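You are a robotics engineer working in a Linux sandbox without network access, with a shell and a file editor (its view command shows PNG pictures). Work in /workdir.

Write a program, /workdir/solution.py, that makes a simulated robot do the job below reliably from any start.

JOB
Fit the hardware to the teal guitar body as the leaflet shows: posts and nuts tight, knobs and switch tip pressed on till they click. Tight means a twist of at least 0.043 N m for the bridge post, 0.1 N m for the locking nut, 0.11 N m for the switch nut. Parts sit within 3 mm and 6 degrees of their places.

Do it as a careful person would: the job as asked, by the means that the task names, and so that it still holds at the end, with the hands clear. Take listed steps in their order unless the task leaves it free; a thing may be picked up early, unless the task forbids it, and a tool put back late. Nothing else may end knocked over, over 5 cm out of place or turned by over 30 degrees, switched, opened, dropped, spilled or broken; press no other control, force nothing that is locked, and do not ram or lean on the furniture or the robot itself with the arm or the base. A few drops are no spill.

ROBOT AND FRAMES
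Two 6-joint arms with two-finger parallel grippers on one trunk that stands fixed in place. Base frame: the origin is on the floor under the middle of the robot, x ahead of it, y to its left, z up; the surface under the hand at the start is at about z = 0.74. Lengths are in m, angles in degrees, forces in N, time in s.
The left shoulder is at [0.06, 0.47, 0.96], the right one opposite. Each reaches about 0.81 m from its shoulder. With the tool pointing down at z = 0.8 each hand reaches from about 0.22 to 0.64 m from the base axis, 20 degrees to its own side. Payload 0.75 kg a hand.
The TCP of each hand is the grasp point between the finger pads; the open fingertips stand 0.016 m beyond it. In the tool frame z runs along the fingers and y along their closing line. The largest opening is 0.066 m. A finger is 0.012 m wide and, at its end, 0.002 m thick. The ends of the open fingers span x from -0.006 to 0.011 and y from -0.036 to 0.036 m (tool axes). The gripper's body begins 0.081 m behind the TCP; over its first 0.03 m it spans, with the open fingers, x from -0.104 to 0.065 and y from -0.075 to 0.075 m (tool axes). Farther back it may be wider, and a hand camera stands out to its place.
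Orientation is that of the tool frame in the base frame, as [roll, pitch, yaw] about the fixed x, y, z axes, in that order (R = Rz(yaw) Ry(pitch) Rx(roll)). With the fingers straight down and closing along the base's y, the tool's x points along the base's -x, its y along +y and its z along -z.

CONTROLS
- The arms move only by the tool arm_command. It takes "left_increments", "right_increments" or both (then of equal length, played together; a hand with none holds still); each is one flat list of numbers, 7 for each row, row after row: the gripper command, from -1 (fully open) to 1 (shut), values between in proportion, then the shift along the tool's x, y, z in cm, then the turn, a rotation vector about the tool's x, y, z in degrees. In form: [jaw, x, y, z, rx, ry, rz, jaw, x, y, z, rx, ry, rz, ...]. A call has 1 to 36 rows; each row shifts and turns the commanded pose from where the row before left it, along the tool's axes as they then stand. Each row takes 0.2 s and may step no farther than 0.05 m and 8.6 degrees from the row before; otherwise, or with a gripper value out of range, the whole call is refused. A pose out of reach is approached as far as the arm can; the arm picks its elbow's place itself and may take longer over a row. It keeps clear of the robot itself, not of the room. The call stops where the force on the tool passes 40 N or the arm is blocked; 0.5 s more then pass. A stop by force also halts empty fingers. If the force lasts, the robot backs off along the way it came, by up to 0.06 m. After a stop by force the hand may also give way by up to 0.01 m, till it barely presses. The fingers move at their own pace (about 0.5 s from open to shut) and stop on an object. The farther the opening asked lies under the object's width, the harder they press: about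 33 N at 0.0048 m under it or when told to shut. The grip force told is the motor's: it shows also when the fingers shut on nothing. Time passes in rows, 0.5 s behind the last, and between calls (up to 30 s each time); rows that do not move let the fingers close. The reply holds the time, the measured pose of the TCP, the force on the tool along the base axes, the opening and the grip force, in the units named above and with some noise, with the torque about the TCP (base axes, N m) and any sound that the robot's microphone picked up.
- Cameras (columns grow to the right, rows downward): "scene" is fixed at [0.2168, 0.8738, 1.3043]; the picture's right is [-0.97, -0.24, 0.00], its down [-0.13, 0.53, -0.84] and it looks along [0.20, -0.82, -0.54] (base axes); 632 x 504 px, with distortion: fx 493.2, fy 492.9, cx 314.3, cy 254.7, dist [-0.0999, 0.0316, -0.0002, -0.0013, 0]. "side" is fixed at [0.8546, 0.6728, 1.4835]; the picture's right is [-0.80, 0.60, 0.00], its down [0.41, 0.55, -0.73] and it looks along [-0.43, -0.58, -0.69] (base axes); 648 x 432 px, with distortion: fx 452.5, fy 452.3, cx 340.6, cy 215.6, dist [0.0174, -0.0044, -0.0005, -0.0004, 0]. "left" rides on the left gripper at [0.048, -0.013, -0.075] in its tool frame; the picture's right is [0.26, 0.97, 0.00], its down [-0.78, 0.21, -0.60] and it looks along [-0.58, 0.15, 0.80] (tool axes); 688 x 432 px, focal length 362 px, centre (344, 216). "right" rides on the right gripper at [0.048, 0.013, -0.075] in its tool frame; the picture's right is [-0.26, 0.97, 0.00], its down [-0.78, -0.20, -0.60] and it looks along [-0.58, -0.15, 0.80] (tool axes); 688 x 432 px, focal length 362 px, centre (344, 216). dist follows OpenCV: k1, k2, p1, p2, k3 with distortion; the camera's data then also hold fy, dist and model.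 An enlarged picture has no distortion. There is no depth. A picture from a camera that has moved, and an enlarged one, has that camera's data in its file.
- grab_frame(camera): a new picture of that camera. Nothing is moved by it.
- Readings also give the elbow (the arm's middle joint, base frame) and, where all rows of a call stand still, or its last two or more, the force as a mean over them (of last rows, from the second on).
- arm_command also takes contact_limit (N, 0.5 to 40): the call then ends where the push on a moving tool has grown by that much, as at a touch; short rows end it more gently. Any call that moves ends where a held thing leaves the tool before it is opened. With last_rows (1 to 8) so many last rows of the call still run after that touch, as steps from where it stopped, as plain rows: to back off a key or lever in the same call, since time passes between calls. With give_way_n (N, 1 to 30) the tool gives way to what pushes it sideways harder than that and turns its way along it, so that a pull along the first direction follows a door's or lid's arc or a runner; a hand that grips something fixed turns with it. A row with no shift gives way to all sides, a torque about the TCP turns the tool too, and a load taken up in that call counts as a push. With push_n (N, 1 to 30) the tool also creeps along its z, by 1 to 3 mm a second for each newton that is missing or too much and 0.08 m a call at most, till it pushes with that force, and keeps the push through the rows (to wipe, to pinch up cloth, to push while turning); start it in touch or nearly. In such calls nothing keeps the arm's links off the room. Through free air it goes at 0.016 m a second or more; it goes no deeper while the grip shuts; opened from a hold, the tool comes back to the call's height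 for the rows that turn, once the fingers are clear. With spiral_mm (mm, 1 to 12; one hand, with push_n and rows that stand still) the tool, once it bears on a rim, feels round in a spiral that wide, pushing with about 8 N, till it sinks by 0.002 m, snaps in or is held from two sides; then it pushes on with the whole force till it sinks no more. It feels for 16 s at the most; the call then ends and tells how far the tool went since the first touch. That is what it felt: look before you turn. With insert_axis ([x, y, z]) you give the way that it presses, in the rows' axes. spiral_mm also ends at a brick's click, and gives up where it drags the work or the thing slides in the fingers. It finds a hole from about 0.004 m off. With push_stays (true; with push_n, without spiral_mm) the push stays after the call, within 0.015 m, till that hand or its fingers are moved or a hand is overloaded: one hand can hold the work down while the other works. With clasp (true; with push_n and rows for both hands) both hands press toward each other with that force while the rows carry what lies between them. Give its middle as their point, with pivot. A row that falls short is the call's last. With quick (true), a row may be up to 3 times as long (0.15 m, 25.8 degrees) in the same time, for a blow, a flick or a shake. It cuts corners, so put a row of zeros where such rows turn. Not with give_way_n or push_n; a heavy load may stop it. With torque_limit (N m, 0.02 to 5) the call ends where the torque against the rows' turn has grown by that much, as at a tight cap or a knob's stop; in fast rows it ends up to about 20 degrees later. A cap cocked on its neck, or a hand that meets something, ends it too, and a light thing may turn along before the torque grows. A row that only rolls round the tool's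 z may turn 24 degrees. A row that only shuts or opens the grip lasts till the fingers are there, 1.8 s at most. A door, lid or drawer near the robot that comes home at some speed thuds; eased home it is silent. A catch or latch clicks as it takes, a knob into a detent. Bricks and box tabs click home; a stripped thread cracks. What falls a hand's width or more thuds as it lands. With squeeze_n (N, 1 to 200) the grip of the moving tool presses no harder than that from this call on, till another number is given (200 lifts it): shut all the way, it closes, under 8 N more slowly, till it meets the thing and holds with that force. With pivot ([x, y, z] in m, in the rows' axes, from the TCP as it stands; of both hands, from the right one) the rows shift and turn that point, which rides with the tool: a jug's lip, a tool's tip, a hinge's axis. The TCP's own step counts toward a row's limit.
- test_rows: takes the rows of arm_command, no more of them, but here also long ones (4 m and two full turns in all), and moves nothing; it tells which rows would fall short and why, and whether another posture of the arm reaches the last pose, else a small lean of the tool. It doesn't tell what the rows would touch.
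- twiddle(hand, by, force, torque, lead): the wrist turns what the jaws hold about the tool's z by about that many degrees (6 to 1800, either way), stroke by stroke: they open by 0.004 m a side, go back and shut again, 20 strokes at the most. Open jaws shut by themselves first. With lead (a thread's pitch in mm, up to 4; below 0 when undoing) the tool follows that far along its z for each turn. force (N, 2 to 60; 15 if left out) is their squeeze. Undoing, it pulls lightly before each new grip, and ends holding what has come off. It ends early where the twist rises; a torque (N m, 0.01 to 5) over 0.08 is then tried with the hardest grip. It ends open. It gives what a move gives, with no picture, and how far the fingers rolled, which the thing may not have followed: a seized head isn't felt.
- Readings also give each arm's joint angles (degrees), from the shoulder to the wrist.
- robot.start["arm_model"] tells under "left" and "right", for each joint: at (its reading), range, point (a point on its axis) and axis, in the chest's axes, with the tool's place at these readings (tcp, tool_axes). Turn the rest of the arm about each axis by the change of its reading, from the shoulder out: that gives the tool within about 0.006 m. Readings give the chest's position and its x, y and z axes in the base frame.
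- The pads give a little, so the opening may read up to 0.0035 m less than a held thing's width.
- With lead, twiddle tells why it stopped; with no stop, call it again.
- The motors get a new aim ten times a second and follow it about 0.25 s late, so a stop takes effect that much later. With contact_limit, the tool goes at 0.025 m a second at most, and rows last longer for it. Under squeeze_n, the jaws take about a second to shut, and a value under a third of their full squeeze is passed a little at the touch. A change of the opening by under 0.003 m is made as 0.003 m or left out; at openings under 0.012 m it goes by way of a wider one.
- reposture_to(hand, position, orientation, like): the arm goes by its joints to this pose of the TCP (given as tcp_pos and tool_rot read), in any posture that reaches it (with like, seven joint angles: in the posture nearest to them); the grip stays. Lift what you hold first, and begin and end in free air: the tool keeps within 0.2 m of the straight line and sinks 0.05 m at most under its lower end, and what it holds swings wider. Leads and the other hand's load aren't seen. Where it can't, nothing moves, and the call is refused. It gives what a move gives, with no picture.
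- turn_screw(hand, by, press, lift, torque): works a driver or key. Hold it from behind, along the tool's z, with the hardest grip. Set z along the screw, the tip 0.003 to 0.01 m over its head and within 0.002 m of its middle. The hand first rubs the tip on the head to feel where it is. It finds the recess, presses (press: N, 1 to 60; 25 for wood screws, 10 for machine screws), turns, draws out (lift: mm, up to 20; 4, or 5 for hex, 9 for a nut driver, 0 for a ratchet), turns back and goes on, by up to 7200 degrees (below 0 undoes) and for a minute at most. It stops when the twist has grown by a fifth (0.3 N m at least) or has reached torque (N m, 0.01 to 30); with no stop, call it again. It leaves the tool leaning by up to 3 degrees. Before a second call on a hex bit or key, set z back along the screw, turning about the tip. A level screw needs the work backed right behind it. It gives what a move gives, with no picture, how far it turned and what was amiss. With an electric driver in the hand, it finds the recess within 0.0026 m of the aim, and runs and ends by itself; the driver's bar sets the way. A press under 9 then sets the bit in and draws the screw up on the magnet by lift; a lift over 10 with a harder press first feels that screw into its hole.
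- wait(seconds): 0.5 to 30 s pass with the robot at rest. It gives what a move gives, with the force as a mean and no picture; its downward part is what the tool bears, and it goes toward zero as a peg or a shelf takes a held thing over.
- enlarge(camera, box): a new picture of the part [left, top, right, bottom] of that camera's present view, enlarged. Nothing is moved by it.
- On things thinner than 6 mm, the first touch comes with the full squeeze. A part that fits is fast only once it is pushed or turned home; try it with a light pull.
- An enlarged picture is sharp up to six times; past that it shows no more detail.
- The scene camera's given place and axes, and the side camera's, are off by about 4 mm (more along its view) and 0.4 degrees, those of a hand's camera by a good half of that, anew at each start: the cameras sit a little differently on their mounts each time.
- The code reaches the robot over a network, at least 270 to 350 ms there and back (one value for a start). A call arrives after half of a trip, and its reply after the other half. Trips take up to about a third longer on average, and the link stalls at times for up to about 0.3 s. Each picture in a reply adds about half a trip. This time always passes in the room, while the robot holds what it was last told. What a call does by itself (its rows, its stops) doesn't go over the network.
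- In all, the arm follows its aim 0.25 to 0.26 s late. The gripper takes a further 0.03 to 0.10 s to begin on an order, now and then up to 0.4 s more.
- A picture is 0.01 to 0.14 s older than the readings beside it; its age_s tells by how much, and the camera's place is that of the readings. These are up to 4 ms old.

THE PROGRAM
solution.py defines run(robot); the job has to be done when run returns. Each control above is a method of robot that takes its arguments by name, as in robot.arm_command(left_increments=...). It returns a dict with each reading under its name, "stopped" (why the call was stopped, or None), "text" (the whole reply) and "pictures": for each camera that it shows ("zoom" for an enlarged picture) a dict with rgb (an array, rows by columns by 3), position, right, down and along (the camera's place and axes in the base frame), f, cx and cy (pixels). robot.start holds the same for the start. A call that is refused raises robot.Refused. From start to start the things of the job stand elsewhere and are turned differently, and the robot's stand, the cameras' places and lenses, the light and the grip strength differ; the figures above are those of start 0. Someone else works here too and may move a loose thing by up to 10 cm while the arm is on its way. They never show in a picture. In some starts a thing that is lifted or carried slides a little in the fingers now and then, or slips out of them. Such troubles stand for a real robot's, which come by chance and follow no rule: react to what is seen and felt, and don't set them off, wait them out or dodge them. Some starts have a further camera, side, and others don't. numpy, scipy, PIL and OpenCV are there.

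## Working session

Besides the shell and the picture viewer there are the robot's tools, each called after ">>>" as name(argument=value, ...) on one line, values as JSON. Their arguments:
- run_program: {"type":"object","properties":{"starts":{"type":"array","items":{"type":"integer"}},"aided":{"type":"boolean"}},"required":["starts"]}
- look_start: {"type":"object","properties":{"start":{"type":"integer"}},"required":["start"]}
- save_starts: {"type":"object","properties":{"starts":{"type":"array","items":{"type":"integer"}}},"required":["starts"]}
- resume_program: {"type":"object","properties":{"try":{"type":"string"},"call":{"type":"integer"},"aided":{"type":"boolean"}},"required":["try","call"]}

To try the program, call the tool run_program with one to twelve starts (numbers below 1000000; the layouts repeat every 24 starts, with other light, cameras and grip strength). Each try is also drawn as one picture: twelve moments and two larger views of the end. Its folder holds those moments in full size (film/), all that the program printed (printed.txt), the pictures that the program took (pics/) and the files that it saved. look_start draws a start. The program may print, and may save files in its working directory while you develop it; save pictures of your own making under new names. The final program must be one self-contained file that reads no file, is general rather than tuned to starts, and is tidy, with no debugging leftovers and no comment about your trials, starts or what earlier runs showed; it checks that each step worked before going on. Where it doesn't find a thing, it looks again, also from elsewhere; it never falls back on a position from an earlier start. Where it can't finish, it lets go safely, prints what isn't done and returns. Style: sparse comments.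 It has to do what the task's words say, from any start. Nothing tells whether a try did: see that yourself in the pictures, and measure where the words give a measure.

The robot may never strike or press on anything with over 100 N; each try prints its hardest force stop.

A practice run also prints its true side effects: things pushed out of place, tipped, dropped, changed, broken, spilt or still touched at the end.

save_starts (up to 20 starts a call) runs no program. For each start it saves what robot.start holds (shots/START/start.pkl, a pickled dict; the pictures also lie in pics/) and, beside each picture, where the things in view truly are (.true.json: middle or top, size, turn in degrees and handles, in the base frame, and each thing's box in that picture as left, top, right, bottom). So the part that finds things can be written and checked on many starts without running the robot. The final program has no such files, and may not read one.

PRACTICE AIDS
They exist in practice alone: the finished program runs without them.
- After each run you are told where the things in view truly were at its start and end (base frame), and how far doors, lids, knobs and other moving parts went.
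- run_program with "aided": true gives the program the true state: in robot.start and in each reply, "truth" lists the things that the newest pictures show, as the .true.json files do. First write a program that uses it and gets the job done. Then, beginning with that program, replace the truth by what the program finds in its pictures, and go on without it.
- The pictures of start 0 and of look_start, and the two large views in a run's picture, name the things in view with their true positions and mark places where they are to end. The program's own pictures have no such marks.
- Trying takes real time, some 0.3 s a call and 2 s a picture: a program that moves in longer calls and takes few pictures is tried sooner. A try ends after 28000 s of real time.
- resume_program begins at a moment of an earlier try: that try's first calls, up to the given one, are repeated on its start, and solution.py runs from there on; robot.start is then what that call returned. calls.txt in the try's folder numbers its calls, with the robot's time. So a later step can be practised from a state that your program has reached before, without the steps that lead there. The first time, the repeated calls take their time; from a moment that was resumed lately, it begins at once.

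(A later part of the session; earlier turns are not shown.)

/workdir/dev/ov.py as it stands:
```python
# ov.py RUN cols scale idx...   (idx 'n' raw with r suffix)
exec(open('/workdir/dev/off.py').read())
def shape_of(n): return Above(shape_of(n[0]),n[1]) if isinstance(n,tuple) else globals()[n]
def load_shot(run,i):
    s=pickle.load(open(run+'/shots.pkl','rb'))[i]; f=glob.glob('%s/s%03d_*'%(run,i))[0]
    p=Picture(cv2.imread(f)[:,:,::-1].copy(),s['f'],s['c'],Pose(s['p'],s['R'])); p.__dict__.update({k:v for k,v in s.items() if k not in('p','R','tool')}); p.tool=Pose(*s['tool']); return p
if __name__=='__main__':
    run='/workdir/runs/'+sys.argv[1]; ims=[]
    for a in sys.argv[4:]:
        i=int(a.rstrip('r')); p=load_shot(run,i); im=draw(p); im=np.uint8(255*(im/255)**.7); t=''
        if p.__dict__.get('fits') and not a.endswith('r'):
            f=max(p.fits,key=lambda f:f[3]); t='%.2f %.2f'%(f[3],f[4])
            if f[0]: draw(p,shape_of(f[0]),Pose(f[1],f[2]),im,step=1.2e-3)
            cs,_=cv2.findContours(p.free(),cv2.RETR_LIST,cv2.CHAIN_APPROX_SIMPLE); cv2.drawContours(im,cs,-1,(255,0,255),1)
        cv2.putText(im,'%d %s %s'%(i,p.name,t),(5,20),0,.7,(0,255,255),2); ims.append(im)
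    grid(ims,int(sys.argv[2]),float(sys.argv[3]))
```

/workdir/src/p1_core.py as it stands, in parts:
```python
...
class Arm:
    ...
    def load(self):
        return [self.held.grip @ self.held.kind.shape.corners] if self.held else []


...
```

```bash
cd /workdir && grep -v "nudge\|set_yaw\|revolve" runs/026_start9/out.txt | cut -c1-200 | head -120
```

```text
[4 7s] ===== WASHERS
[4 7s]   plan_take 0s (left, P[480.1 366.3 758.3] tilt 0.0 yaw -15.0, P[ 3.3  0.  16.5] tilt 180.0 yaw 180.0, 0.034) switch washer
[5 12s]     travel 5s  left q[14. 31. 98.  1. 49.  1.] open 48.1 sq 0
[6 12s]     spot 0s (P[479.7 366.3 758.3] tilt 0.0 yaw -15.1, 0.7818) s0 was P[480.1 366.3 758.3] tilt 0.0 yaw -15.0
[9 18s]     home 3s  miss [ 0.5   0.01 -0.  ]
[12 22s]     check_load 0s 0.7881 s1 grip [-2.19 -0.12 -1.12] axis [ 0.  0. -1.] q[14. 30. 99.  0. 50.  1.] open 31.9 sq 10
[12 22s]   pick 14s  
[12 22s]   plan_place 0s Place(P[332.    8.  740.3] tilt 0.0 yaw 0.0) 
[13 29s]         travel 7s  left q[62. 49. 69.  1. 60. 33.] open 31.9 sq 10
[13 29s]       aim_by 7s [0. 0. 0.] s1
[14 29s]       check_load 0s 0.7871 s2 grip [-2.22 -0.11 -0.95] axis [ 0.01  0.   -1.  ] q[62. 49. 69.  1. 60. 33.] open 31.9 sq 10
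[17 35s]       home 3s  miss [ 0.76  0.1  -0.63]
[24 44s]       sink 9s  
[24 44s]     put 22s [0. 0. 0.] 
[25 45s]     let_go 1s  
[27 47s]     spot 0s (P[331.9   7.8 739.8] tilt 0.0 yaw -30.0, 0.7416) s3 was P[332.    8.  740.3] tilt 0.0 yaw -30.0
[27 47s]   set_down 25s  
[27 47s]   plan_take 0s (right, P[331.9   7.8 739.8] tilt 0.0 yaw 15.0, P[ 1.8  0.  17.5] tilt 165.0 yaw 180.0, 0.034) switch washer
[28 56s]       travel 9s  left q[  5. -11.  95.  -0.  86.   0.] open 47.9 sq 0
[29 60s]     travel 13s  right q[ 64.  45.  75. -14.  50.  59.] open 48.1 sq 0
[30 60s]     spot 0s (P[332.4   7.3 739.9] tilt 0.0 yaw 15.0, 0.8045) s4 was P[331.9   7.8 739.8] tilt 0.0 yaw 15.0
[33 66s]     home 3s  miss [-0.07 -0.22  0.03]
[34 67s]           bear 2.0 got [0.01 0.76 0.06] z 740.8 turn [0.09 0.08 0.13] F [-2.7 -3.1  7.2] lead [-0.24 -0.22 -0.59 -0.02 -0.18 -0.05]
[37 72s]     check_load 0s 0.6457 s5 grip [ 1.84  0.13 -0.33] axis [-0.25 -0.   -0.97] q[ 63.  45.  74. -13.  51.  58.] open 31.7 sq 10
[37 72s]   pick 24s  
[37 72s]   plan_place 0s Place(P[563.6 -80.1 789.3] tilt 0.0 yaw 0.3) 
[38 78s]         travel 6s  right q[36. 64. 27.  3. 73. -8.] open 31.5 sq 10
[39 78s]       aim_by 6s [0.17 0.36 0.  ] s6
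[40 78s]       check_load 0s 0.8178 s7 grip [ 1.39 -0.06  0.55] axis [-0.26 -0.   -0.97] q[36. 64. 27.  3. 73. -8.] open 31.5 sq 10
[42 82s]       home 1s  miss [0.62 0.82 1.28]
[51 95s]       home 12s  miss [0.32 0.22 1.1 ]
[54 99s]       sink 4s  
[54 99s]       settle 0s 0.0001761 
[54 99s]     put 27s [0.17 0.36 0.  ] 
[55 100s]     let_go 1s  
[57 102s]     spot 0s (P[563.7 -79.3 789.6] tilt 0.0 yaw 45.0, 0.7066) s8 was P[563.7 -79.7 789.3] tilt 0.0 yaw 45.0
[57 102s]   set_down 31s  
[57 102s] fit_part 95s  
[57 102s] ===== SWITCH_NUTS
[57 102s]   plan_take 0s (left, P[538.1 366.5 758.3] tilt 0.0 yaw -15.0, P[ 3.3  0.  18.6] tilt 180.0 yaw 180.0, 0.019) switch nut
[58 111s]       travel 9s  right q[  5. -11.  96.  -0.  85.  -0.] open 47.7 sq 0
[59 114s]     travel 12s  left q[12. 38. 83.  1. 57. -1.] open 33.0 sq 0
[60 114s]     spot 0s (P[537.8 366.4 758.3] tilt 0.0 yaw -15.0, 0.7631) s9 was P[538.1 366.5 758.3] tilt 0.0 yaw -15.0
[64 120s]     home 4s  miss [-0.56  0.3  -0.42]
[67 124s]     check_load 0s 0.6908 s10 grip [ 0.75 -0.01  3.19] axis [-0. -0. -1.] q[12. 38. 82.  1. 57. -1.] open 17.2 sq 33
[67 124s]   pick 21s  
[67 124s]   plan_place 0s Place(P[332.    4.  740.3] tilt 0.0 yaw 0.0) 
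[68 135s]         travel 11s  left q[61. 50. 66.  1. 62. 47.] open 17.2 sq 33
[68 135s]       aim_by 11s [0. 0. 0.] s10
[69 135s]       check_load 0s 0.622 s11 grip [ 0.77 -0.01  3.14] axis [ 0. -0. -1.] q[61. 50. 66.  1. 62. 47.] open 17.2 sq 33
[76 145s]       home 8s  miss [ 0.52  0.46 -0.03]
[77 146s]       sink 1s  
[77 146s]     put 22s [0. 0. 0.] 
[78 148s]     let_go 1s  
[80 150s]     spot 0s (P[330.9   4.7 739.9] tilt 0.0 yaw -14.9, 0.6679) s12 was P[332.    4.  740.3] tilt 0.0 yaw -15.0
[80 150s]   set_down 26s  
[80 150s]   plan_take 0s (right, P[330.9   4.7 739.9] tilt 0.0 yaw 15.0, P[-0.4  0.  19.7] tilt 157.5 yaw 180.0, 0.019) switch nut
[81 161s]       travel 11s  left q[  5. -11.  95.  -0.  85.  -0.] open 33.2 sq 0
[82 166s]     travel 16s  right q[ 66.  42.  82. -24.  44.  69.] open 32.5 sq 0
[83 166s]     spot 0s (P[330.8   4.3 739.8] tilt 0.0 yaw 15.0, 0.7181) s13 was P[330.9   4.7 739.9] tilt 0.0 yaw 15.0
[88 174s]     home 6s  miss [-0.51  0.2  -0.63]
[91 178s]     check_load 0s 0.8137 s14 grip [ 4.48 -0.05  2.4 ] axis [-0.38 -0.   -0.93] q[ 66.  42.  81. -24.  45.  68.] open 17.2 sq 33
[91 178s]   pick 28s  
[91 178s]   plan_place 0s Place(P[563.6 -80.1 791.1] tilt 0.0 yaw 0.3) 
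[92 184s]         travel 6s  right q[ 31.  60.  34.  20.  73. -61.] open 17.2 sq 32
[93 184s]       aim_by 6s [-0.09  0.14  0.  ] s15
[94 184s]       check_load 0s 0.84 s16 grip [ 4.67 -0.07  2.49] axis [-0.38 -0.   -0.93] q[ 31.  61.  34.  20.  73. -61.] open 17.2 sq 32
[97 189s]       home 3s  miss [ 0.    0.2  -0.11]
[106 201s]       home 12s  miss [0.38 0.05 0.82]
[109 205s]       sink 4s  
[110 206s]           bear 2.0 got [-0.09 -0.04  0.18] z 797.0 turn [0.15 0.05 0.2 ] F [8.  3.5 1.5] lead [ 0.23 -1.48 -0.92 -0.03  0.03 -0.03]
[111 208s]           bear 4.5 got [-0.19 -0.1  -0.01] z 797.0 turn [-0.01 -0.09  0.3 ] F [-6.1 -2.3  0. ] lead [ 0.16 -0.69 -0.82 -0.09  0.14  0.56]
[111 208s]       settle 3s 0.002666 
[115 216s]         shot sunk 18 part at [564.19 -79.88 796.96]
[117 220s]       lift_off 4s  
[118 221s]         travel 2s  right q[ 31.  61.  35.  20.  72. -60.] open 17.0 sq 34
[119 221s]       aim_by 2s [0. 0. 0.] s19
[120 221s]       check_load 0s 0.8186 s20 grip [ 4.13 -0.06  2.39] axis [-0.37 -0.   -0.93] q[ 31.  60.  35.  20.  72. -60.] open 17.0 sq 34
[123 227s]       home 3s  miss [-0.35  0.73 -0.47]
[126 231s]       home 4s  miss [ 0.06 -0.09  0.89]
[127 232s]       sink 1s  
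[128 234s]           bear 2.0 got [-0.07  0.02 -0.1 ] z 796.8 turn [0.06 0.07 0.2 ] F [-7.4 -5.   4.8] lead [-0.28  0.51 -1.57  0.01  0.47 -0.15]
[129 235s]           bear 4.5 got [ 0.   -0.01  0.07] z 796.9 turn [ 0.12 -0.02  0.08] F [7.7 4.4 3.3] lead [ 0.2  -0.8  -0.9  -0.39  0.66  0.67]
[129 235s]       settle 3s 0.002589 
[133 243s]         shot sunk 22 part at [563.28 -79.76 796.88]
[135 247s]       lift_off 4s  
[136 249s]         travel 2s  right q[ 31.  61.  33.  20.  74. -60.] open 17.0 sq 33
[137 249s]       aim_by 2s [-2.68 -1.27  0.  ] s23
[138 249s]       check_load 0s 0.8479 s24 grip [ 3.82 -0.16  2.34] axis [-0.36  0.   -0.93] q[ 31.  61.  33.  20.  74. -60.] open 17.0 sq 33
[141 254s]       home 3s  miss [0.72 0.19 0.94]
[148 264s]       home 10s  miss [0.46 0.28 0.56]
[150 266s]       sink 2s  
[151 267s]           bear 2.0 got [-0.02  0.06  0.1 ] z 797.3 turn [-0.02 -0.06 -0.18] F [ 8.7  5.5 -0.6] lead [-0.17 -1.58 -1.5   0.33  0.76 -0.42]
[152 269s]           bear 4.5 got [ 0.1   0.06 -0.11] z 797.2 turn [-0.08 -0.04  0.12] F [-8.2 -5.1  6.8] lead [-0.16  0.74 -1.85  0.28  0.44 -0.22]
[152 269s]       settle 3s 0.002923 
[156 277s]         shot sunk 26 part at [561.11 -80.91 797.22]
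[158 281s]       lift_off 4s  
[159 282s]         travel 2s  right q[ 32.  58.  39.  19.  71. -60.] open 17.2 sq 33
[160 282s]       aim_by 2s [-2.36 -0.86  0.  ] s27
[161 282s]       check_load 0s 0.838 s28 grip [ 3.44 -0.12  2.34] axis [-0.36  0.   -0.93] q[ 32.  58.  39.  19.  71. -60.] open 17.2 sq 33
[163 286s]       home 2s  miss [ 0.66 -0.49  0.02]
[171 297s]       home 11s  miss [ 0.8  -0.2   1.11]
[172 299s]       sink 1s  
[173 300s]           bear 2.0 got [-0.2  -0.1   0.09] z 796.7 turn [-0.21 -0.27  0.16] F [-8.3 -5.7  5.5] lead [-0.39  0.54 -2.24  0.54  0.54 -0.29]
[174 301s]           bear 4.5 got [ 0.01  0.06 -0.02] z 796.7 turn [-0.08 -0.16  0.21] F [-8.9 -6.3  7.9] lead [-0.33  0.7  -1.67  0.3   0.36  0.56]
[174 301s]       settle 3s 0.002359 
[178 310s]         shot sunk 30 part at [560.17 -81.63 796.65]
[178 310s]     put 132s [-2.36 -0.86  0.  ] 
[180 315s]           bear -3.0 got [-0.21 -0.08  0.18] z 799.6 turn [ 0.13  0.12 -0.17] F [ 1.4 -0.2 -6.6] lead [ 0.24 -2.67 -2.31  0.06  0.35 -0.5 ]
[181 316s]     start_thread 6s 110 
[185 325s]         shot threaded 32 part at [561.18 -81.62 796.11]
[186 327s]     let_go 1s  
[187 329s]   set_down 152s  
[187 329s]     best_stroke 0s (right, P[ 0.  -2.9 18.7] tilt 157.5 yaw -90.0, 105) 
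[188 334s]     travel 5s  right q[ 31.  59.  39.  21.  70. -63.] open 33.2 sq 0
[191 339s]     home 5s  miss [1.82 2.24 2.67]
[197 352s]     home 2s  miss [-0.06 -0.1  -0.13]
[204 366s]     home 3s  miss [-0.69  0.7   0.77]
[213 383s]     home 5s  miss [-0.05  0.57  0.49]
[220 398s]     home 3s  miss [ 1.11 -0.19  0.5 ]
```

```bash
cd /workdir && cat > /tmp/l.py <<'EOF'
import pickle,sys,numpy as np
np.set_printoptions(precision=2,suppress=True,linewidth=220)
L=pickle.load(open('/workdir/runs/%s/log.pkl'%sys.argv[1],'rb'))
side=sys.argv[2]; a=int(side=='right')
for rng in sys.argv[3:]:
    lo,hi=map(int,rng.split('-'))
    for e in L[lo-1:hi]:
        r=e['r']
        if side+'_tcp_pos' not in r: print(e['n'],e['name']); continue
        rows=e['kw'].get(side+'_increments')
        print(e['n'],e['name'],len(rows)//7 if rows else '','p',np.array(r[side+'_tcp_pos'])*1000,'q',np.degrees(e['qs'][a]),'lead',np.degrees(e['aims'][a]-e['qs'][a]),'F',r.get(side+'_contact_force'))
    print()
EOF
python /tmp/l.py 026_start16 right 147-154 169-178 194-205
```

```text
147 arm_command 2 p [ 565.6 -126.8  814.5] q [ 33.22  61.55  35.68   2.94  76.7  -57.96] lead [-0.16  0.48 -0.24 -0.04  0.31 -0.28] F [-0.3, -0.2, 9.5]
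148 enlarge
149 arm_command  p [ 565.5 -126.9  814.4] q [ 33.16  61.55  35.69   3.14  76.7  -57.96] lead [-0.1   0.48 -0.26 -0.25  0.31 -0.28] F [-0.7, -1.0, 10.6]
150 enlarge
151 arm_command  p [ 565.6 -126.9  814.3] q [ 33.16  61.56  35.69   3.14  76.69 -57.96] lead [-0.09  0.46 -0.25 -0.24  0.32 -0.28] F [-2.1, -0.4, 9.9]
152 arm_command 1 p [ 565.4 -126.9  814.5] q [ 33.18  61.53  35.7    3.09  76.76 -58.  ] lead [ 0.02 -1.32 -0.55  0.04 -0.06 -0.  ] F [-1.1, -1.2, 0.7]
153 arm_command 9 p [ 565.1 -127.1  838.2] q [ 33.19  60.23  33.72   3.02  80.   -57.7 ] lead [ 0.01 -2.03 -1.54  0.04  0.44  0.5 ] F [1.1, -0.1, -2.2]
154 arm_command 3 p [ 564.7 -117.7  835.3] q [ 34.12  63.29  28.22   2.45  82.53 -56.3 ] lead [ 0.2  -0.7  -1.36  0.04  0.46  0.34] F [-2.3, -1.5, 0.0]

169 arm_command 2 p [ 561.6 -129.4  814. ] q [ 33.12  60.04  38.73   3.3   75.49 -58.29] lead [ 0.27  0.29 -0.86 -0.24  0.04  0.31] F [-7.5, -5.3, 9.1]
170 enlarge
171 arm_command  p [ 561.6 -129.4  813.9] q [ 33.15  60.11  38.61   3.19  75.59 -58.31] lead [ 0.24  0.22 -0.74 -0.13 -0.06  0.33] F [-5.5, -4.7, 7.9]
172 enlarge
173 arm_command  p [ 561.7 -129.3  813.9] q [ 33.18  60.17  38.51   3.11  75.63 -58.29] lead [ 0.21  0.17 -0.64 -0.05 -0.1   0.31] F [-7.0, -5.4, 8.5]
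174 arm_command 1 p [ 561.5 -129.4  814.1] q [ 33.21  60.13  38.52   3.02  75.71 -58.27] lead [-0.01 -1.17 -1.1   0.1   0.06  0.05] F [-0.7, -0.1, -0.6]
175 arm_command 9 p [ 562.  -129.1  838.2] q [ 33.23  59.1   35.91   2.91  79.3  -57.91] lead [-0.03 -2.26 -0.97  0.12  0.07  0.48] F [3.3, 1.9, -2.1]
176 reposture_to  p [ 562.7 -129.2  838.7] q [ 33.22  59.07  35.89   2.81  79.19 -57.9 ] lead [ 0.02 -1.17 -1.06  0.12  0.24  0.06] F [-3.5, -3.0, -1.0]
177 arm_command 9 p [ 562.9 -128.9  868.4] q [ 33.25  58.74  30.84   2.73  84.59 -57.55] lead [-0.   -2.31 -1.15  0.12  0.21  0.72] F [2.8, 2.9, -2.6]
178 arm_command 4 p [ 563.2 -117.6  836.9] q [ 34.03  62.78  28.93   3.    82.45 -56.48] lead [ 0.17  0.13 -2.64  0.15  0.73  0.37] F [-7.6, -6.0, -0.1]

194 arm_command 20 p [ 566.1 -130.   815.9] q [ 38.11  66.5   26.32 -13.05  84.52  83.51] lead [ 0.49 -0.03 -0.61  0.03 -0.59  0.68] F [-8.3, -7.3, 7.5]
195 arm_command 2 p [ 566.6 -128.   824.2] q [ 38.15  65.74  26.22 -12.81  84.7   83.83] lead [ 0.2  -1.79 -1.15 -0.25 -0.07  0.03] F [-2.8, -2.4, -1.4]
196 arm_command 1 p [ 566.3 -127.6  823.8] q [ 38.17  65.79  26.19 -12.71  84.7   83.83] lead [-0.02 -1.29 -0.41 -0.1  -0.16  0.06] F [1.8, 1.9, -0.3]
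197 enlarge
198 arm_command  p [ 566.4 -127.8  823.6] q [ 38.15  65.74  26.32 -12.71  84.6   83.83] lead [ 0.   -1.25 -0.54 -0.1  -0.07  0.06] F [1.5, 1.2, 1.2]
199 enlarge
200 arm_command  p [ 566.5 -128.   823.6] q [ 38.12  65.74  26.33 -12.7   84.61  83.82] lead [ 0.03 -1.24 -0.54 -0.11 -0.07  0.08] F [0.8, 0.7, -0.4]
201 arm_command 1 p [ 566.5 -128.   823.5] q [ 38.12  65.75  26.33 -12.7   84.6   83.82] lead [-0.   -1.25 -0.44 -0.   -0.16  0.07] F [1.8, 1.3, 0.6]
202 arm_command 7 p [ 567.6 -127.1  843.6] q [ 38.12  66.5   21.   -12.63  88.9   83.21] lead [-0.   -1.25  0.97 -0.06 -0.84 -0.13] F [0.5, -0.1, 0.6]
203 reposture_to  p [ 566.4 -127.6  835.6] q [ 38.11  67.35  20.79 -12.51  88.91  83.03] lead [ 0.   -2.1  -0.23 -0.12 -0.17  0.25] F [6.3, 4.7, -0.8]
204 arm_command 9 p [ 537.2 -136.8  816.8] q [ 39.08  67.98  23.22 -12.26  94.54  82.18] lead [-0.97 -0.85 -1.2  -0.46  2.2  -0.5 ] F [3.2, 4.8, -4.9]
205 arm_command 29 p [ 563.8 -121.4  832.2] q [ 33.76  63.51  28.32   2.83  83.1  -56.57] lead [-0.04 -0.51 -1.32  0.21  0.19 -0.22] F [-7.3, -5.4, 0.0]
```

View /workdir/runs/026_start16/film.png

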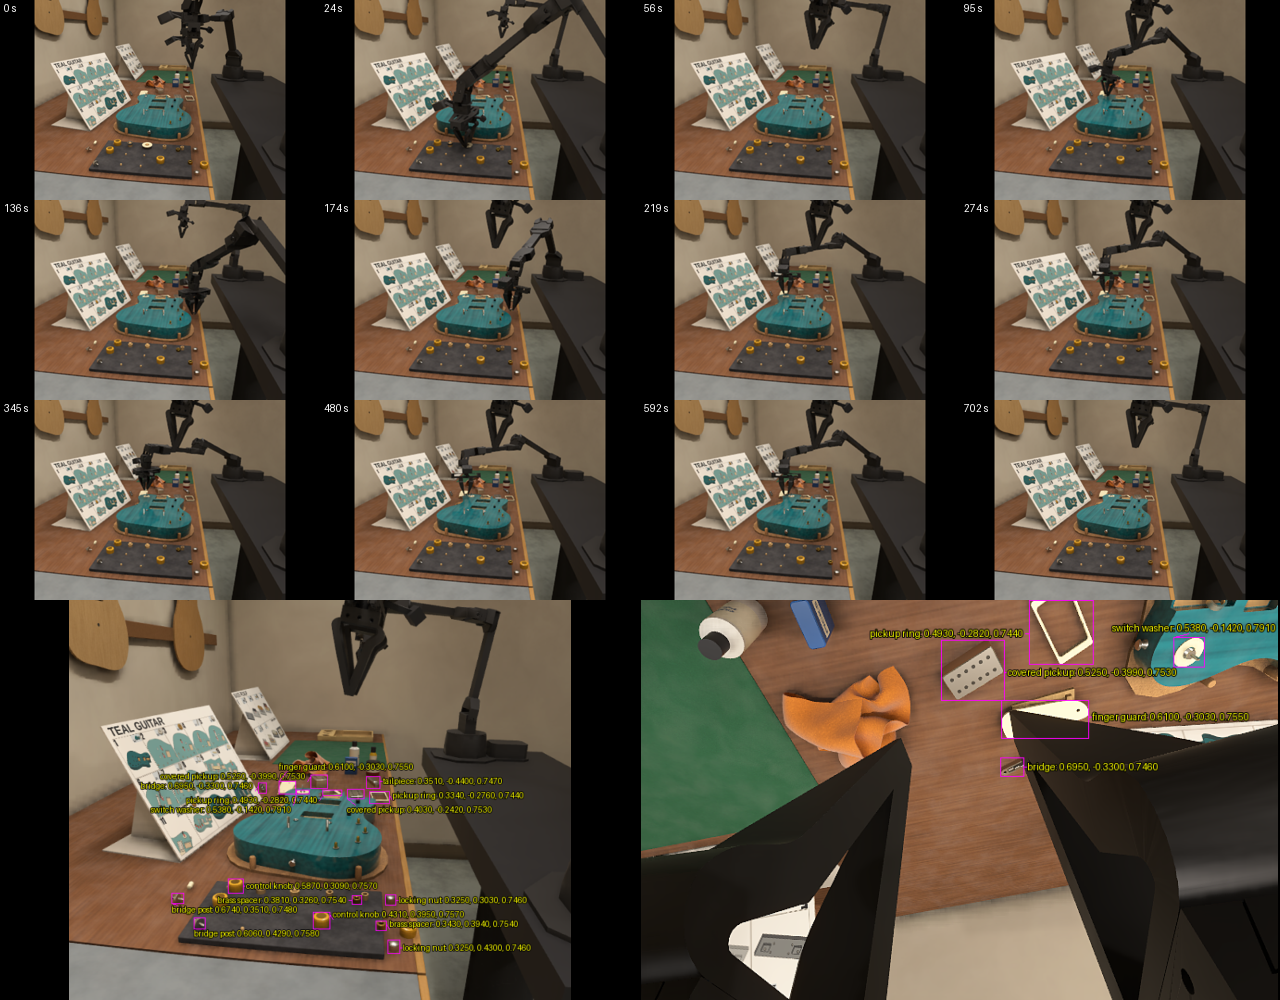

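```bash
cd /workdir && grep -v "nudge\|set_yaw" runs/026_start9/out.txt | cut -c1-200 | sed -n '113,260p' | awk '{ if ($3=="revolve") {print $1,$2,$4,"tq",$(NF-12),$(NF-11),$(NF-10),$(NF-9), $(NF-3),$(NF-2),$(NF-1),$NF} else print }' | cut -c1-150 | awk 'NR%3==0 || !/tq/'; grep -c . runs/026_start4/out.txt; grep -v "nudge\|set_yaw\|revolve\|travel" runs/026_start4/out.txt | cut -c1-200 | sed -n '14,40p;60,100p'
```

```text
[186 327s]     let_go 1s  
[187 329s]   set_down 152s  
[187 329s]     best_stroke 0s (right, P[ 0.  -2.9 18.7] tilt 157.5 yaw -90.0, 105) 
[188 334s]     travel 5s  right q[ 31.  59.  39.  21.  70. -63.] open 33.2 sq 0
[191 339s]     home 5s  miss [1.82 2.24 2.67]
[193 344s] 8..100 tq tq 0.080 [-9.1 -8. at [-2.43 -0.41 3.47]
[197 352s]     home 2s  miss [-0.06 -0.1  -0.13]
[199 357s] 8..100 tq 0.070 [-7.7 -7.1 2.5] [ 1.69 -0.71 6.16]
[204 366s]     home 3s  miss [-0.69  0.7   0.77]
[206 372s] 8..100 tq 0.070 [-5.7 -6.8 1.8] [ 1.12 -0.74 4.96]
[213 383s]     home 5s  miss [-0.05  0.57  0.49]
[215 388s] 8..100 tq [-4.6 -5.4 -0.7] open 0.61 -0.44 5.3 ]
[220 398s]     home 3s  miss [ 1.11 -0.19  0.5 ]
[222 403s] 8..100 tq [-7. -6.5 -0.1] open 0.41 -0.76 4.8 ]
[229 416s]     home 6s  miss [-0.01 -0.23 -0.32]
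[231 420s] 8..100 tq 0.050 [-4.8 -6.6 -0.1] [ 1.68 -0.88 7.35]
[237 432s]     home 4s  miss [ 0.57 -0.65  0.94]
[239 437s] 8..100 tq 0.070 [-8. -8.6 -0.8] [-0.07 -1.2 3.8 ]
[244 447s]     home 3s  miss [0.97 0.33 0.57]
[246 452s] 8..100 tq 0.090 [-9.7 -8.6 0.9] [ 0.48 -0.82 2.99]
[252 463s]     home 5s  miss [0.67 0.41 1.02]
[254 468s] 8..100 tq tq 0.140 [-6.8 -7.1 at [-0.33 -0.72 2.18]
[261 480s]     home 6s  miss [-0.04 -0.08  0.51]
[263 485s] 8..100 tq [-4.8 -5.5 0. ] [ 0.96 -0.83 3.21]
[268 495s]     home 3s  miss [0.55 0.16 0.42]
[270 500s] 8..100 tq 0.050 [-5.7 -7.7 0.3] [ 0.1 -0.65 2.35]
[276 511s]     home 5s  miss [ 0.65 -0.41  2.92]
[278 516s] 8..100 tq 0.060 [-9.1 -9.1 -1.8] [ 1.16 -1.32 2.72]
[283 526s]     home 3s  miss [ 0.59 -0.09 -0.65]
[285 531s] 8..100 tq [-6.7 -7.6 0. ] [ 0.17 -0.57 3.55]
[291 542s]     home 4s  miss [ 0.98 -0.15  0.67]
[293 545s] 7..20 tq 0.060 [6.5 3.2 0. at [0.03 0.83 2.33]
[296 550s] 67..80 tq 0.050 [-4.7 -6. 0.3] [ 0.83 -0.42 2.02]
[302 562s]     home 3s  miss [0.47 0.56 2.33]
[306 568s] 47..60 tq tq 0.080 [-5.2 -4.8 at [-0.42 -0.23 0.44]
[309 573s] 105..105 tq tq 0.090 [-8.3 -7.8 at [-0.44 -0.65 0.39]
[317 586s]     home 8s  miss [-0.84  0.68  1.66]
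[320 591s] 27..40 tq tq 0.080 [5.1 4. at [0.38 0.17 0.54]
[323 596s] 87..100 tq 0.060 [-7.5 -7.3 -2.8] [ 0.17 -0.47 0.52]
[331 610s]     home 8s  miss [ 0.98 -0.54  1.81]
[333 614s] 7..20 tq tq 0.130 [5.8 3.1 at [-0.02 0.85 0.48]
[336 618s] 67..80 tq 0.040 [-5. -5. -3.9] [ 0.41 -0.38 0.59]
[341 629s]     home 2s  miss [ 0.83  0.47 -0.48]
[345 635s] 47..60 tq tq 0.050 [-4.6 -3.3 at [-0.49 -0.28 2.62]
[348 640s] 105..105 tq tq 0.070 [-8.5 -8.3 at [-0.4 -0.84 2.51]
[355 652s]     home 7s  miss [1.21 0.04 0.41]
[358 657s] 27..40 tq tq 0.080 [2.9 1. at [0.28 0.78 1.56]
[361 662s] 87..100 tq 0.190 [-6.8 -7.3 -1.5] [ 0.8 -0.87 1.36]
[368 675s]     home 6s  miss [-0.4   0.3   0.95]
[370 678s] 7..20 tq tq 0.190 [7.4 4.3 at [0.33 0.76 1.08]
[373 682s]     spot 0s (P[561.7 -81.  791.2] tilt 0.0 yaw -0.0, 0.6461) s33 was P[561.2 -81.  791.1] tilt 0.0 yaw 0.0
[373 682s]   screw 352s  
[373 682s] fit_part 579s  
[373 682s] ===== TIPS
[373 682s]   plan_take 0s (left, P[470.8 479.4 754.8] tilt 86.7 yaw -0.4, P[13.5  0.   5. ] tilt 97.5 yaw 180.0, 0.0094) switch tip
[374 689s]       travel 8s  right q[  6. -11.  95.  -1.  85.   1.] open 32.8 sq 0
[375 692s]     travel 10s  left q[ -1.  24. 110.   1.  40.  -0.] open 23.1 sq 0
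[376 692s]     spot 0s (P[479.5 479.7 754.8] tilt 86.7 yaw 0.6, 0.03895) s34 was P[470.8 479.4 754.8] tilt 86.7 yaw -0.4
[376 692s]   pick TROUBLE the switch tip is not where it was
[378 696s]   recover 4s  
[379 698s]       travel 2s  left q[  4.  12. 118.  -6.  38.  28.] open 23.1 sq 0
[381 703s]       travel 5s  left q[ 12.  37.  74. -16.  81. 151.] open 23.1 sq 0
[381 703s] Traceback (most recent call last):
  File "solution.py", line 2217, in run
    main(robot)
    ~~~~^^^^^^^
  File "solution.py", line 2324, in main
    try: fit_part(world, kind, seat, rng)
         ~~~~~~~~^^^^^^^^^^^^^^^^^^^^^^^^
  File "solution.py", line 2259, in g
    r = f(*a, **k)
  File "solution.py", line 2133, in fit_part
    if advance(world, kind, seat, rng, 0.1 * failures):
       ~~~~~~~^^^^^^^^^^^^^^^^^^^^^^^^^^^^^^^^^^^^^^^^
  File "solution.py", line 2111, in advance
    search(world, part)
    ~~~~~~^^^^^^^^^^^^^
  File "solution.py", line 2259, in g
    r = f(*a, **k)
  File "solution.py", line 1399, in search
    confirm(world, part)
    ~~~~~~~^^^^^^^^^^^^^
  File "solution.py", line 2259, in g
    r = f(*a, **k)
  File "solution.py", line 1383, in confirm
    pictures = close_ups(world, [middle], shape.radius + 0.014)[0]
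               ~~~~~~~~~^^^^^^^^^^^^^^^^^^^^^^^^^^^^^^^^^^^^^^^
  File "solution.py", line 1216, in close_ups
    pictures[own[k]].append(arm.look(targets[own[k]], half))
                            ~~~~~~~~^^^^^^^^^^^^^^^^^^^^^^^
  File "solution.py", line 2269, in look2
    p = look(self, *a, **k); p.idx = len(SHOTS); keep(TAG[-1], p, fits=[]); return p
  File "solution.py", line 371, in look
    data = self.bot.call('enlarge', camera=self.side, box=box)['pictures']['zoom']
           ~~~~~~~~~~~~~^^^^^^^^^^^^^^^^^^^^^^^^^^^^^^^^^^^^^^
  File "solution.py", line 2316, in limited
    if NOW[0] > LIMIT: raise TimeoutError
                       ^^^^^^^^^^^^^^^^^^
TimeoutError

335
[28 66s]   plan_place 0s Place(P[288.  -32.  740.1] tilt 0.0 yaw 0.0) 
[29 74s]       aim_by 8s [0. 0. 0.] s5
[30 74s]       check_load 0s 0.7765 s6 grip [ 0.18 -0.23 -0.29] axis [ 0.01  0.   -1.  ] q[ 69.  55.  57.  -4.  69. -64.] open 31.9 sq 10
[34 81s]       home 4s  miss [-0.6   0.46 -0.38]
[37 85s]       sink 4s  
[37 85s]     put 18s [0. 0. 0.] 
[38 86s]     let_go 1s  
[40 88s]     spot 0s (P[288.6 -33.2 739.6] tilt 0.0 yaw -134.9, 0.7605) s7 was P[288.  -32.  740.1] tilt 0.0 yaw -135.0
[40 88s]   set_down 22s  
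[40 88s]   plan_take 0s (right, P[288.6 -33.2 739.6] tilt 0.0 yaw 30.0, P[ 0.5  0.  16.5] tilt 180.0 yaw 180.0, 0.034) switch washer
[43 102s]     spot 0s (P[288.6 -32.3 739.7] tilt 0.0 yaw 29.9, 0.7295) s8 was P[288.6 -33.2 739.6] tilt 0.0 yaw 30.0
[46 107s]     home 3s  miss [-0.19  0.59  0.38]
[47 108s]           bear 2.0 got [-0.04 -0.09 -0.53] z 738.9 turn [-0.1   0.06  0.  ] F [-3.8 -6.3  7. ] lead [-0.23 -0.3  -0.71  0.16 -0.17 -0.3 ]
[50 112s]     check_load 0s 0.7349 s9 grip [-2.36  0.54 -0.81] axis [ 0.01 -0.01 -1.  ] q[62. 41. 81.  2. 58. 32.] open 33.2 sq 10
[50 112s]   pick 24s  
[50 112s]   plan_place 0s Place(P[ 518.2 -188.5  789.1] tilt 0.0 yaw -0.5) 
[52 117s]       aim_by 5s [-0.29  0.05  0.  ] s10
[53 117s]       check_load 0s 0.7417 s11 grip [-2.3   0.53 -0.97] axis [ 0.01 -0.   -1.  ] q[30. 49. 54.  1. 77.  1.] open 33.2 sq 9
[57 124s]       home 4s  miss [ 0.19 -0.2  -0.08]
[62 131s]       home 7s  miss [-0.09 -0.34  0.21]
[65 135s]       sink 4s  
[65 135s]       settle 0s -0.0003595 
[65 135s]     put 23s [-0.29  0.05  0.  ] 
[66 136s]     let_go 1s  
[68 139s]     spot 0s (P[ 517.2 -188.8  789.4] tilt 0.0 yaw 29.8, 0.6379) s12 was P[ 517.9 -188.5  789.1] tilt 0.0 yaw 30.0
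[68 139s]   set_down 27s  
[68 139s] fit_part 132s  
[102 213s]   pick 22s  
[102 213s]   plan_place 0s Place(P[ 518.2 -188.5  790.9] tilt 0.0 yaw -0.5) 
[104 218s]       aim_by 5s [-0.48  0.44  0.  ] s19
[105 218s]       check_load 0s 0.8166 s20 grip [0.47 0.5  1.55] axis [ 0.02 -0.   -1.  ] q[  32.   42.   68.    1.   69. -132.] open 17.6 sq 33
[110 226s]       home 5s  miss [ 0.42  0.77 -0.36]
[120 239s]       home 13s  miss [0.02 1.02 1.06]
[122 242s]       sink 2s  
[123 243s]           bear 2.0 got [ 0.03 -0.12 -0.06] z 796.6 turn [-0.   -0.34  0.11] F [ 6.7  4.3 -0.5] lead [-0.31 -1.62 -0.95  0.4   0.48 -0.52]
[124 244s]           bear 4.5 got [ 0.12  0.09 -0.13] z 796.5 turn [ 0.05 -0.05  0.11] F [-9.5 -6.2  7.5] lead [-0.24  0.25 -1.62  0.17  0.12 -0.35]
[124 244s]       settle 2s 0.002451 
[128 254s]         shot sunk 22 part at [ 517.97 -188.71  796.51]
[128 254s]     put 41s [-0.48  0.44  0.  ] 
[131 265s]           bear -3.0 got [0.04 0.04 0.1 ] z 796.9 turn [ 0.07 -0.09 -0.  ] F [ 5.6  2.  -7.2] lead [ 0.2  -2.56 -2.28 -0.03  0.41  0.19]
[132 266s]     start_thread 12s 295 
[136 275s]         shot threaded 24 part at [ 518.95 -189.05  795.27]
[137 276s]     let_go 1s  
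[138 278s]   set_down 65s  
[138 278s]     best_stroke 0s (right, P[-3.3  0.  18.6] tilt 180.0 yaw 0.0, 300) 
[143 293s]     home 5s  miss [1.67 0.64 0.59]
[153 321s]     home 4s  miss [0.18 0.74 2.04]
[161 346s]     home 2s  miss [ 0.73  0.13 -0.68]
[170 372s]     home 3s  miss [0.59 0.27 0.53]
[182 402s]     home 4s  miss [0.13 0.28 0.23]
[205 444s]     home 5s  miss [ 1.09 -0.16  2.32]
[225 483s]     home 1s  miss [ 0.79  0.02 -0.02]
[236 500s]     spot 0s (P[ 518.3 -188.   790.8] tilt 0.0 yaw 0.2, 0.6882) s25 was P[ 517.7 -188.1  790.9] tilt 0.0 yaw 0.0
[236 500s]   screw 221s  
[236 500s] fit_part 361s  
[236 500s] ===== TIPS
[236 500s]   plan_take 0s (left, P[698.3 288.6 745.3] tilt 89.5 yaw 16.5, P[14.3  0.  16.1] tilt 135.0 yaw 180.0, 0.0094) switch tip
[239 510s]     spot 0s (P[698.9 289.5 745.3] tilt 89.5 yaw 16.7, 0.783) s26 was P[698.3 288.6 745.3] tilt 89.5 yaw 16.5
[244 518s]     home 6s  miss [-0.32 -1.01  0.33]
[247 521s]     check_load 0s 0.6243 s27 grip [-5.04 -0.12  4.69] axis [ 0.7   0.   -0.71] q[ 26.  55.  66. -56.  37.  82.] open 8.1 sq 33
[247 521s]   pick 21s  
[247 521s]   plan_place 0s Place(P[460.  292.  750.3] tilt 0.0 yaw 0.0) 
[248 530s]       aim_by 9s [0. 0. 0.] s27
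[249 530s]       check_load 0s 0.7534 s28 grip [-4.91 -0.1   4.81] axis [ 0.69 -0.   -0.72] q[ 9. 50. 76. 31. 87. 43.] open 8.1 sq 33
[252 534s]       home 3s  miss [-0.13 -0.89 -0.19]
[254 537s]       sink 2s  
[254 537s]     put 16s [0. 0. 0.] 
[256 539s]     let_go 2s  
```

```bash
cd /workdir && python dev/ov.py 026_start9 4 0.55 8r 17r 18r 23 29r 30r 31r 32r 33r; cp pics/t.png pics/t1.png; python dev/ov.py 026_start7 4 0.55 17r 18r 19r 20r 21r 36r 37r 38r; python -c "
import cv2,numpy as np
a=cv2.imread('/workdir/pics/t1.png');b=cv2.imread('/workdir/pics/t.png');cv2.imwrite('/workdir/pics/t.png',np.vstack([a,b]))"
```

```text
(no output)
```

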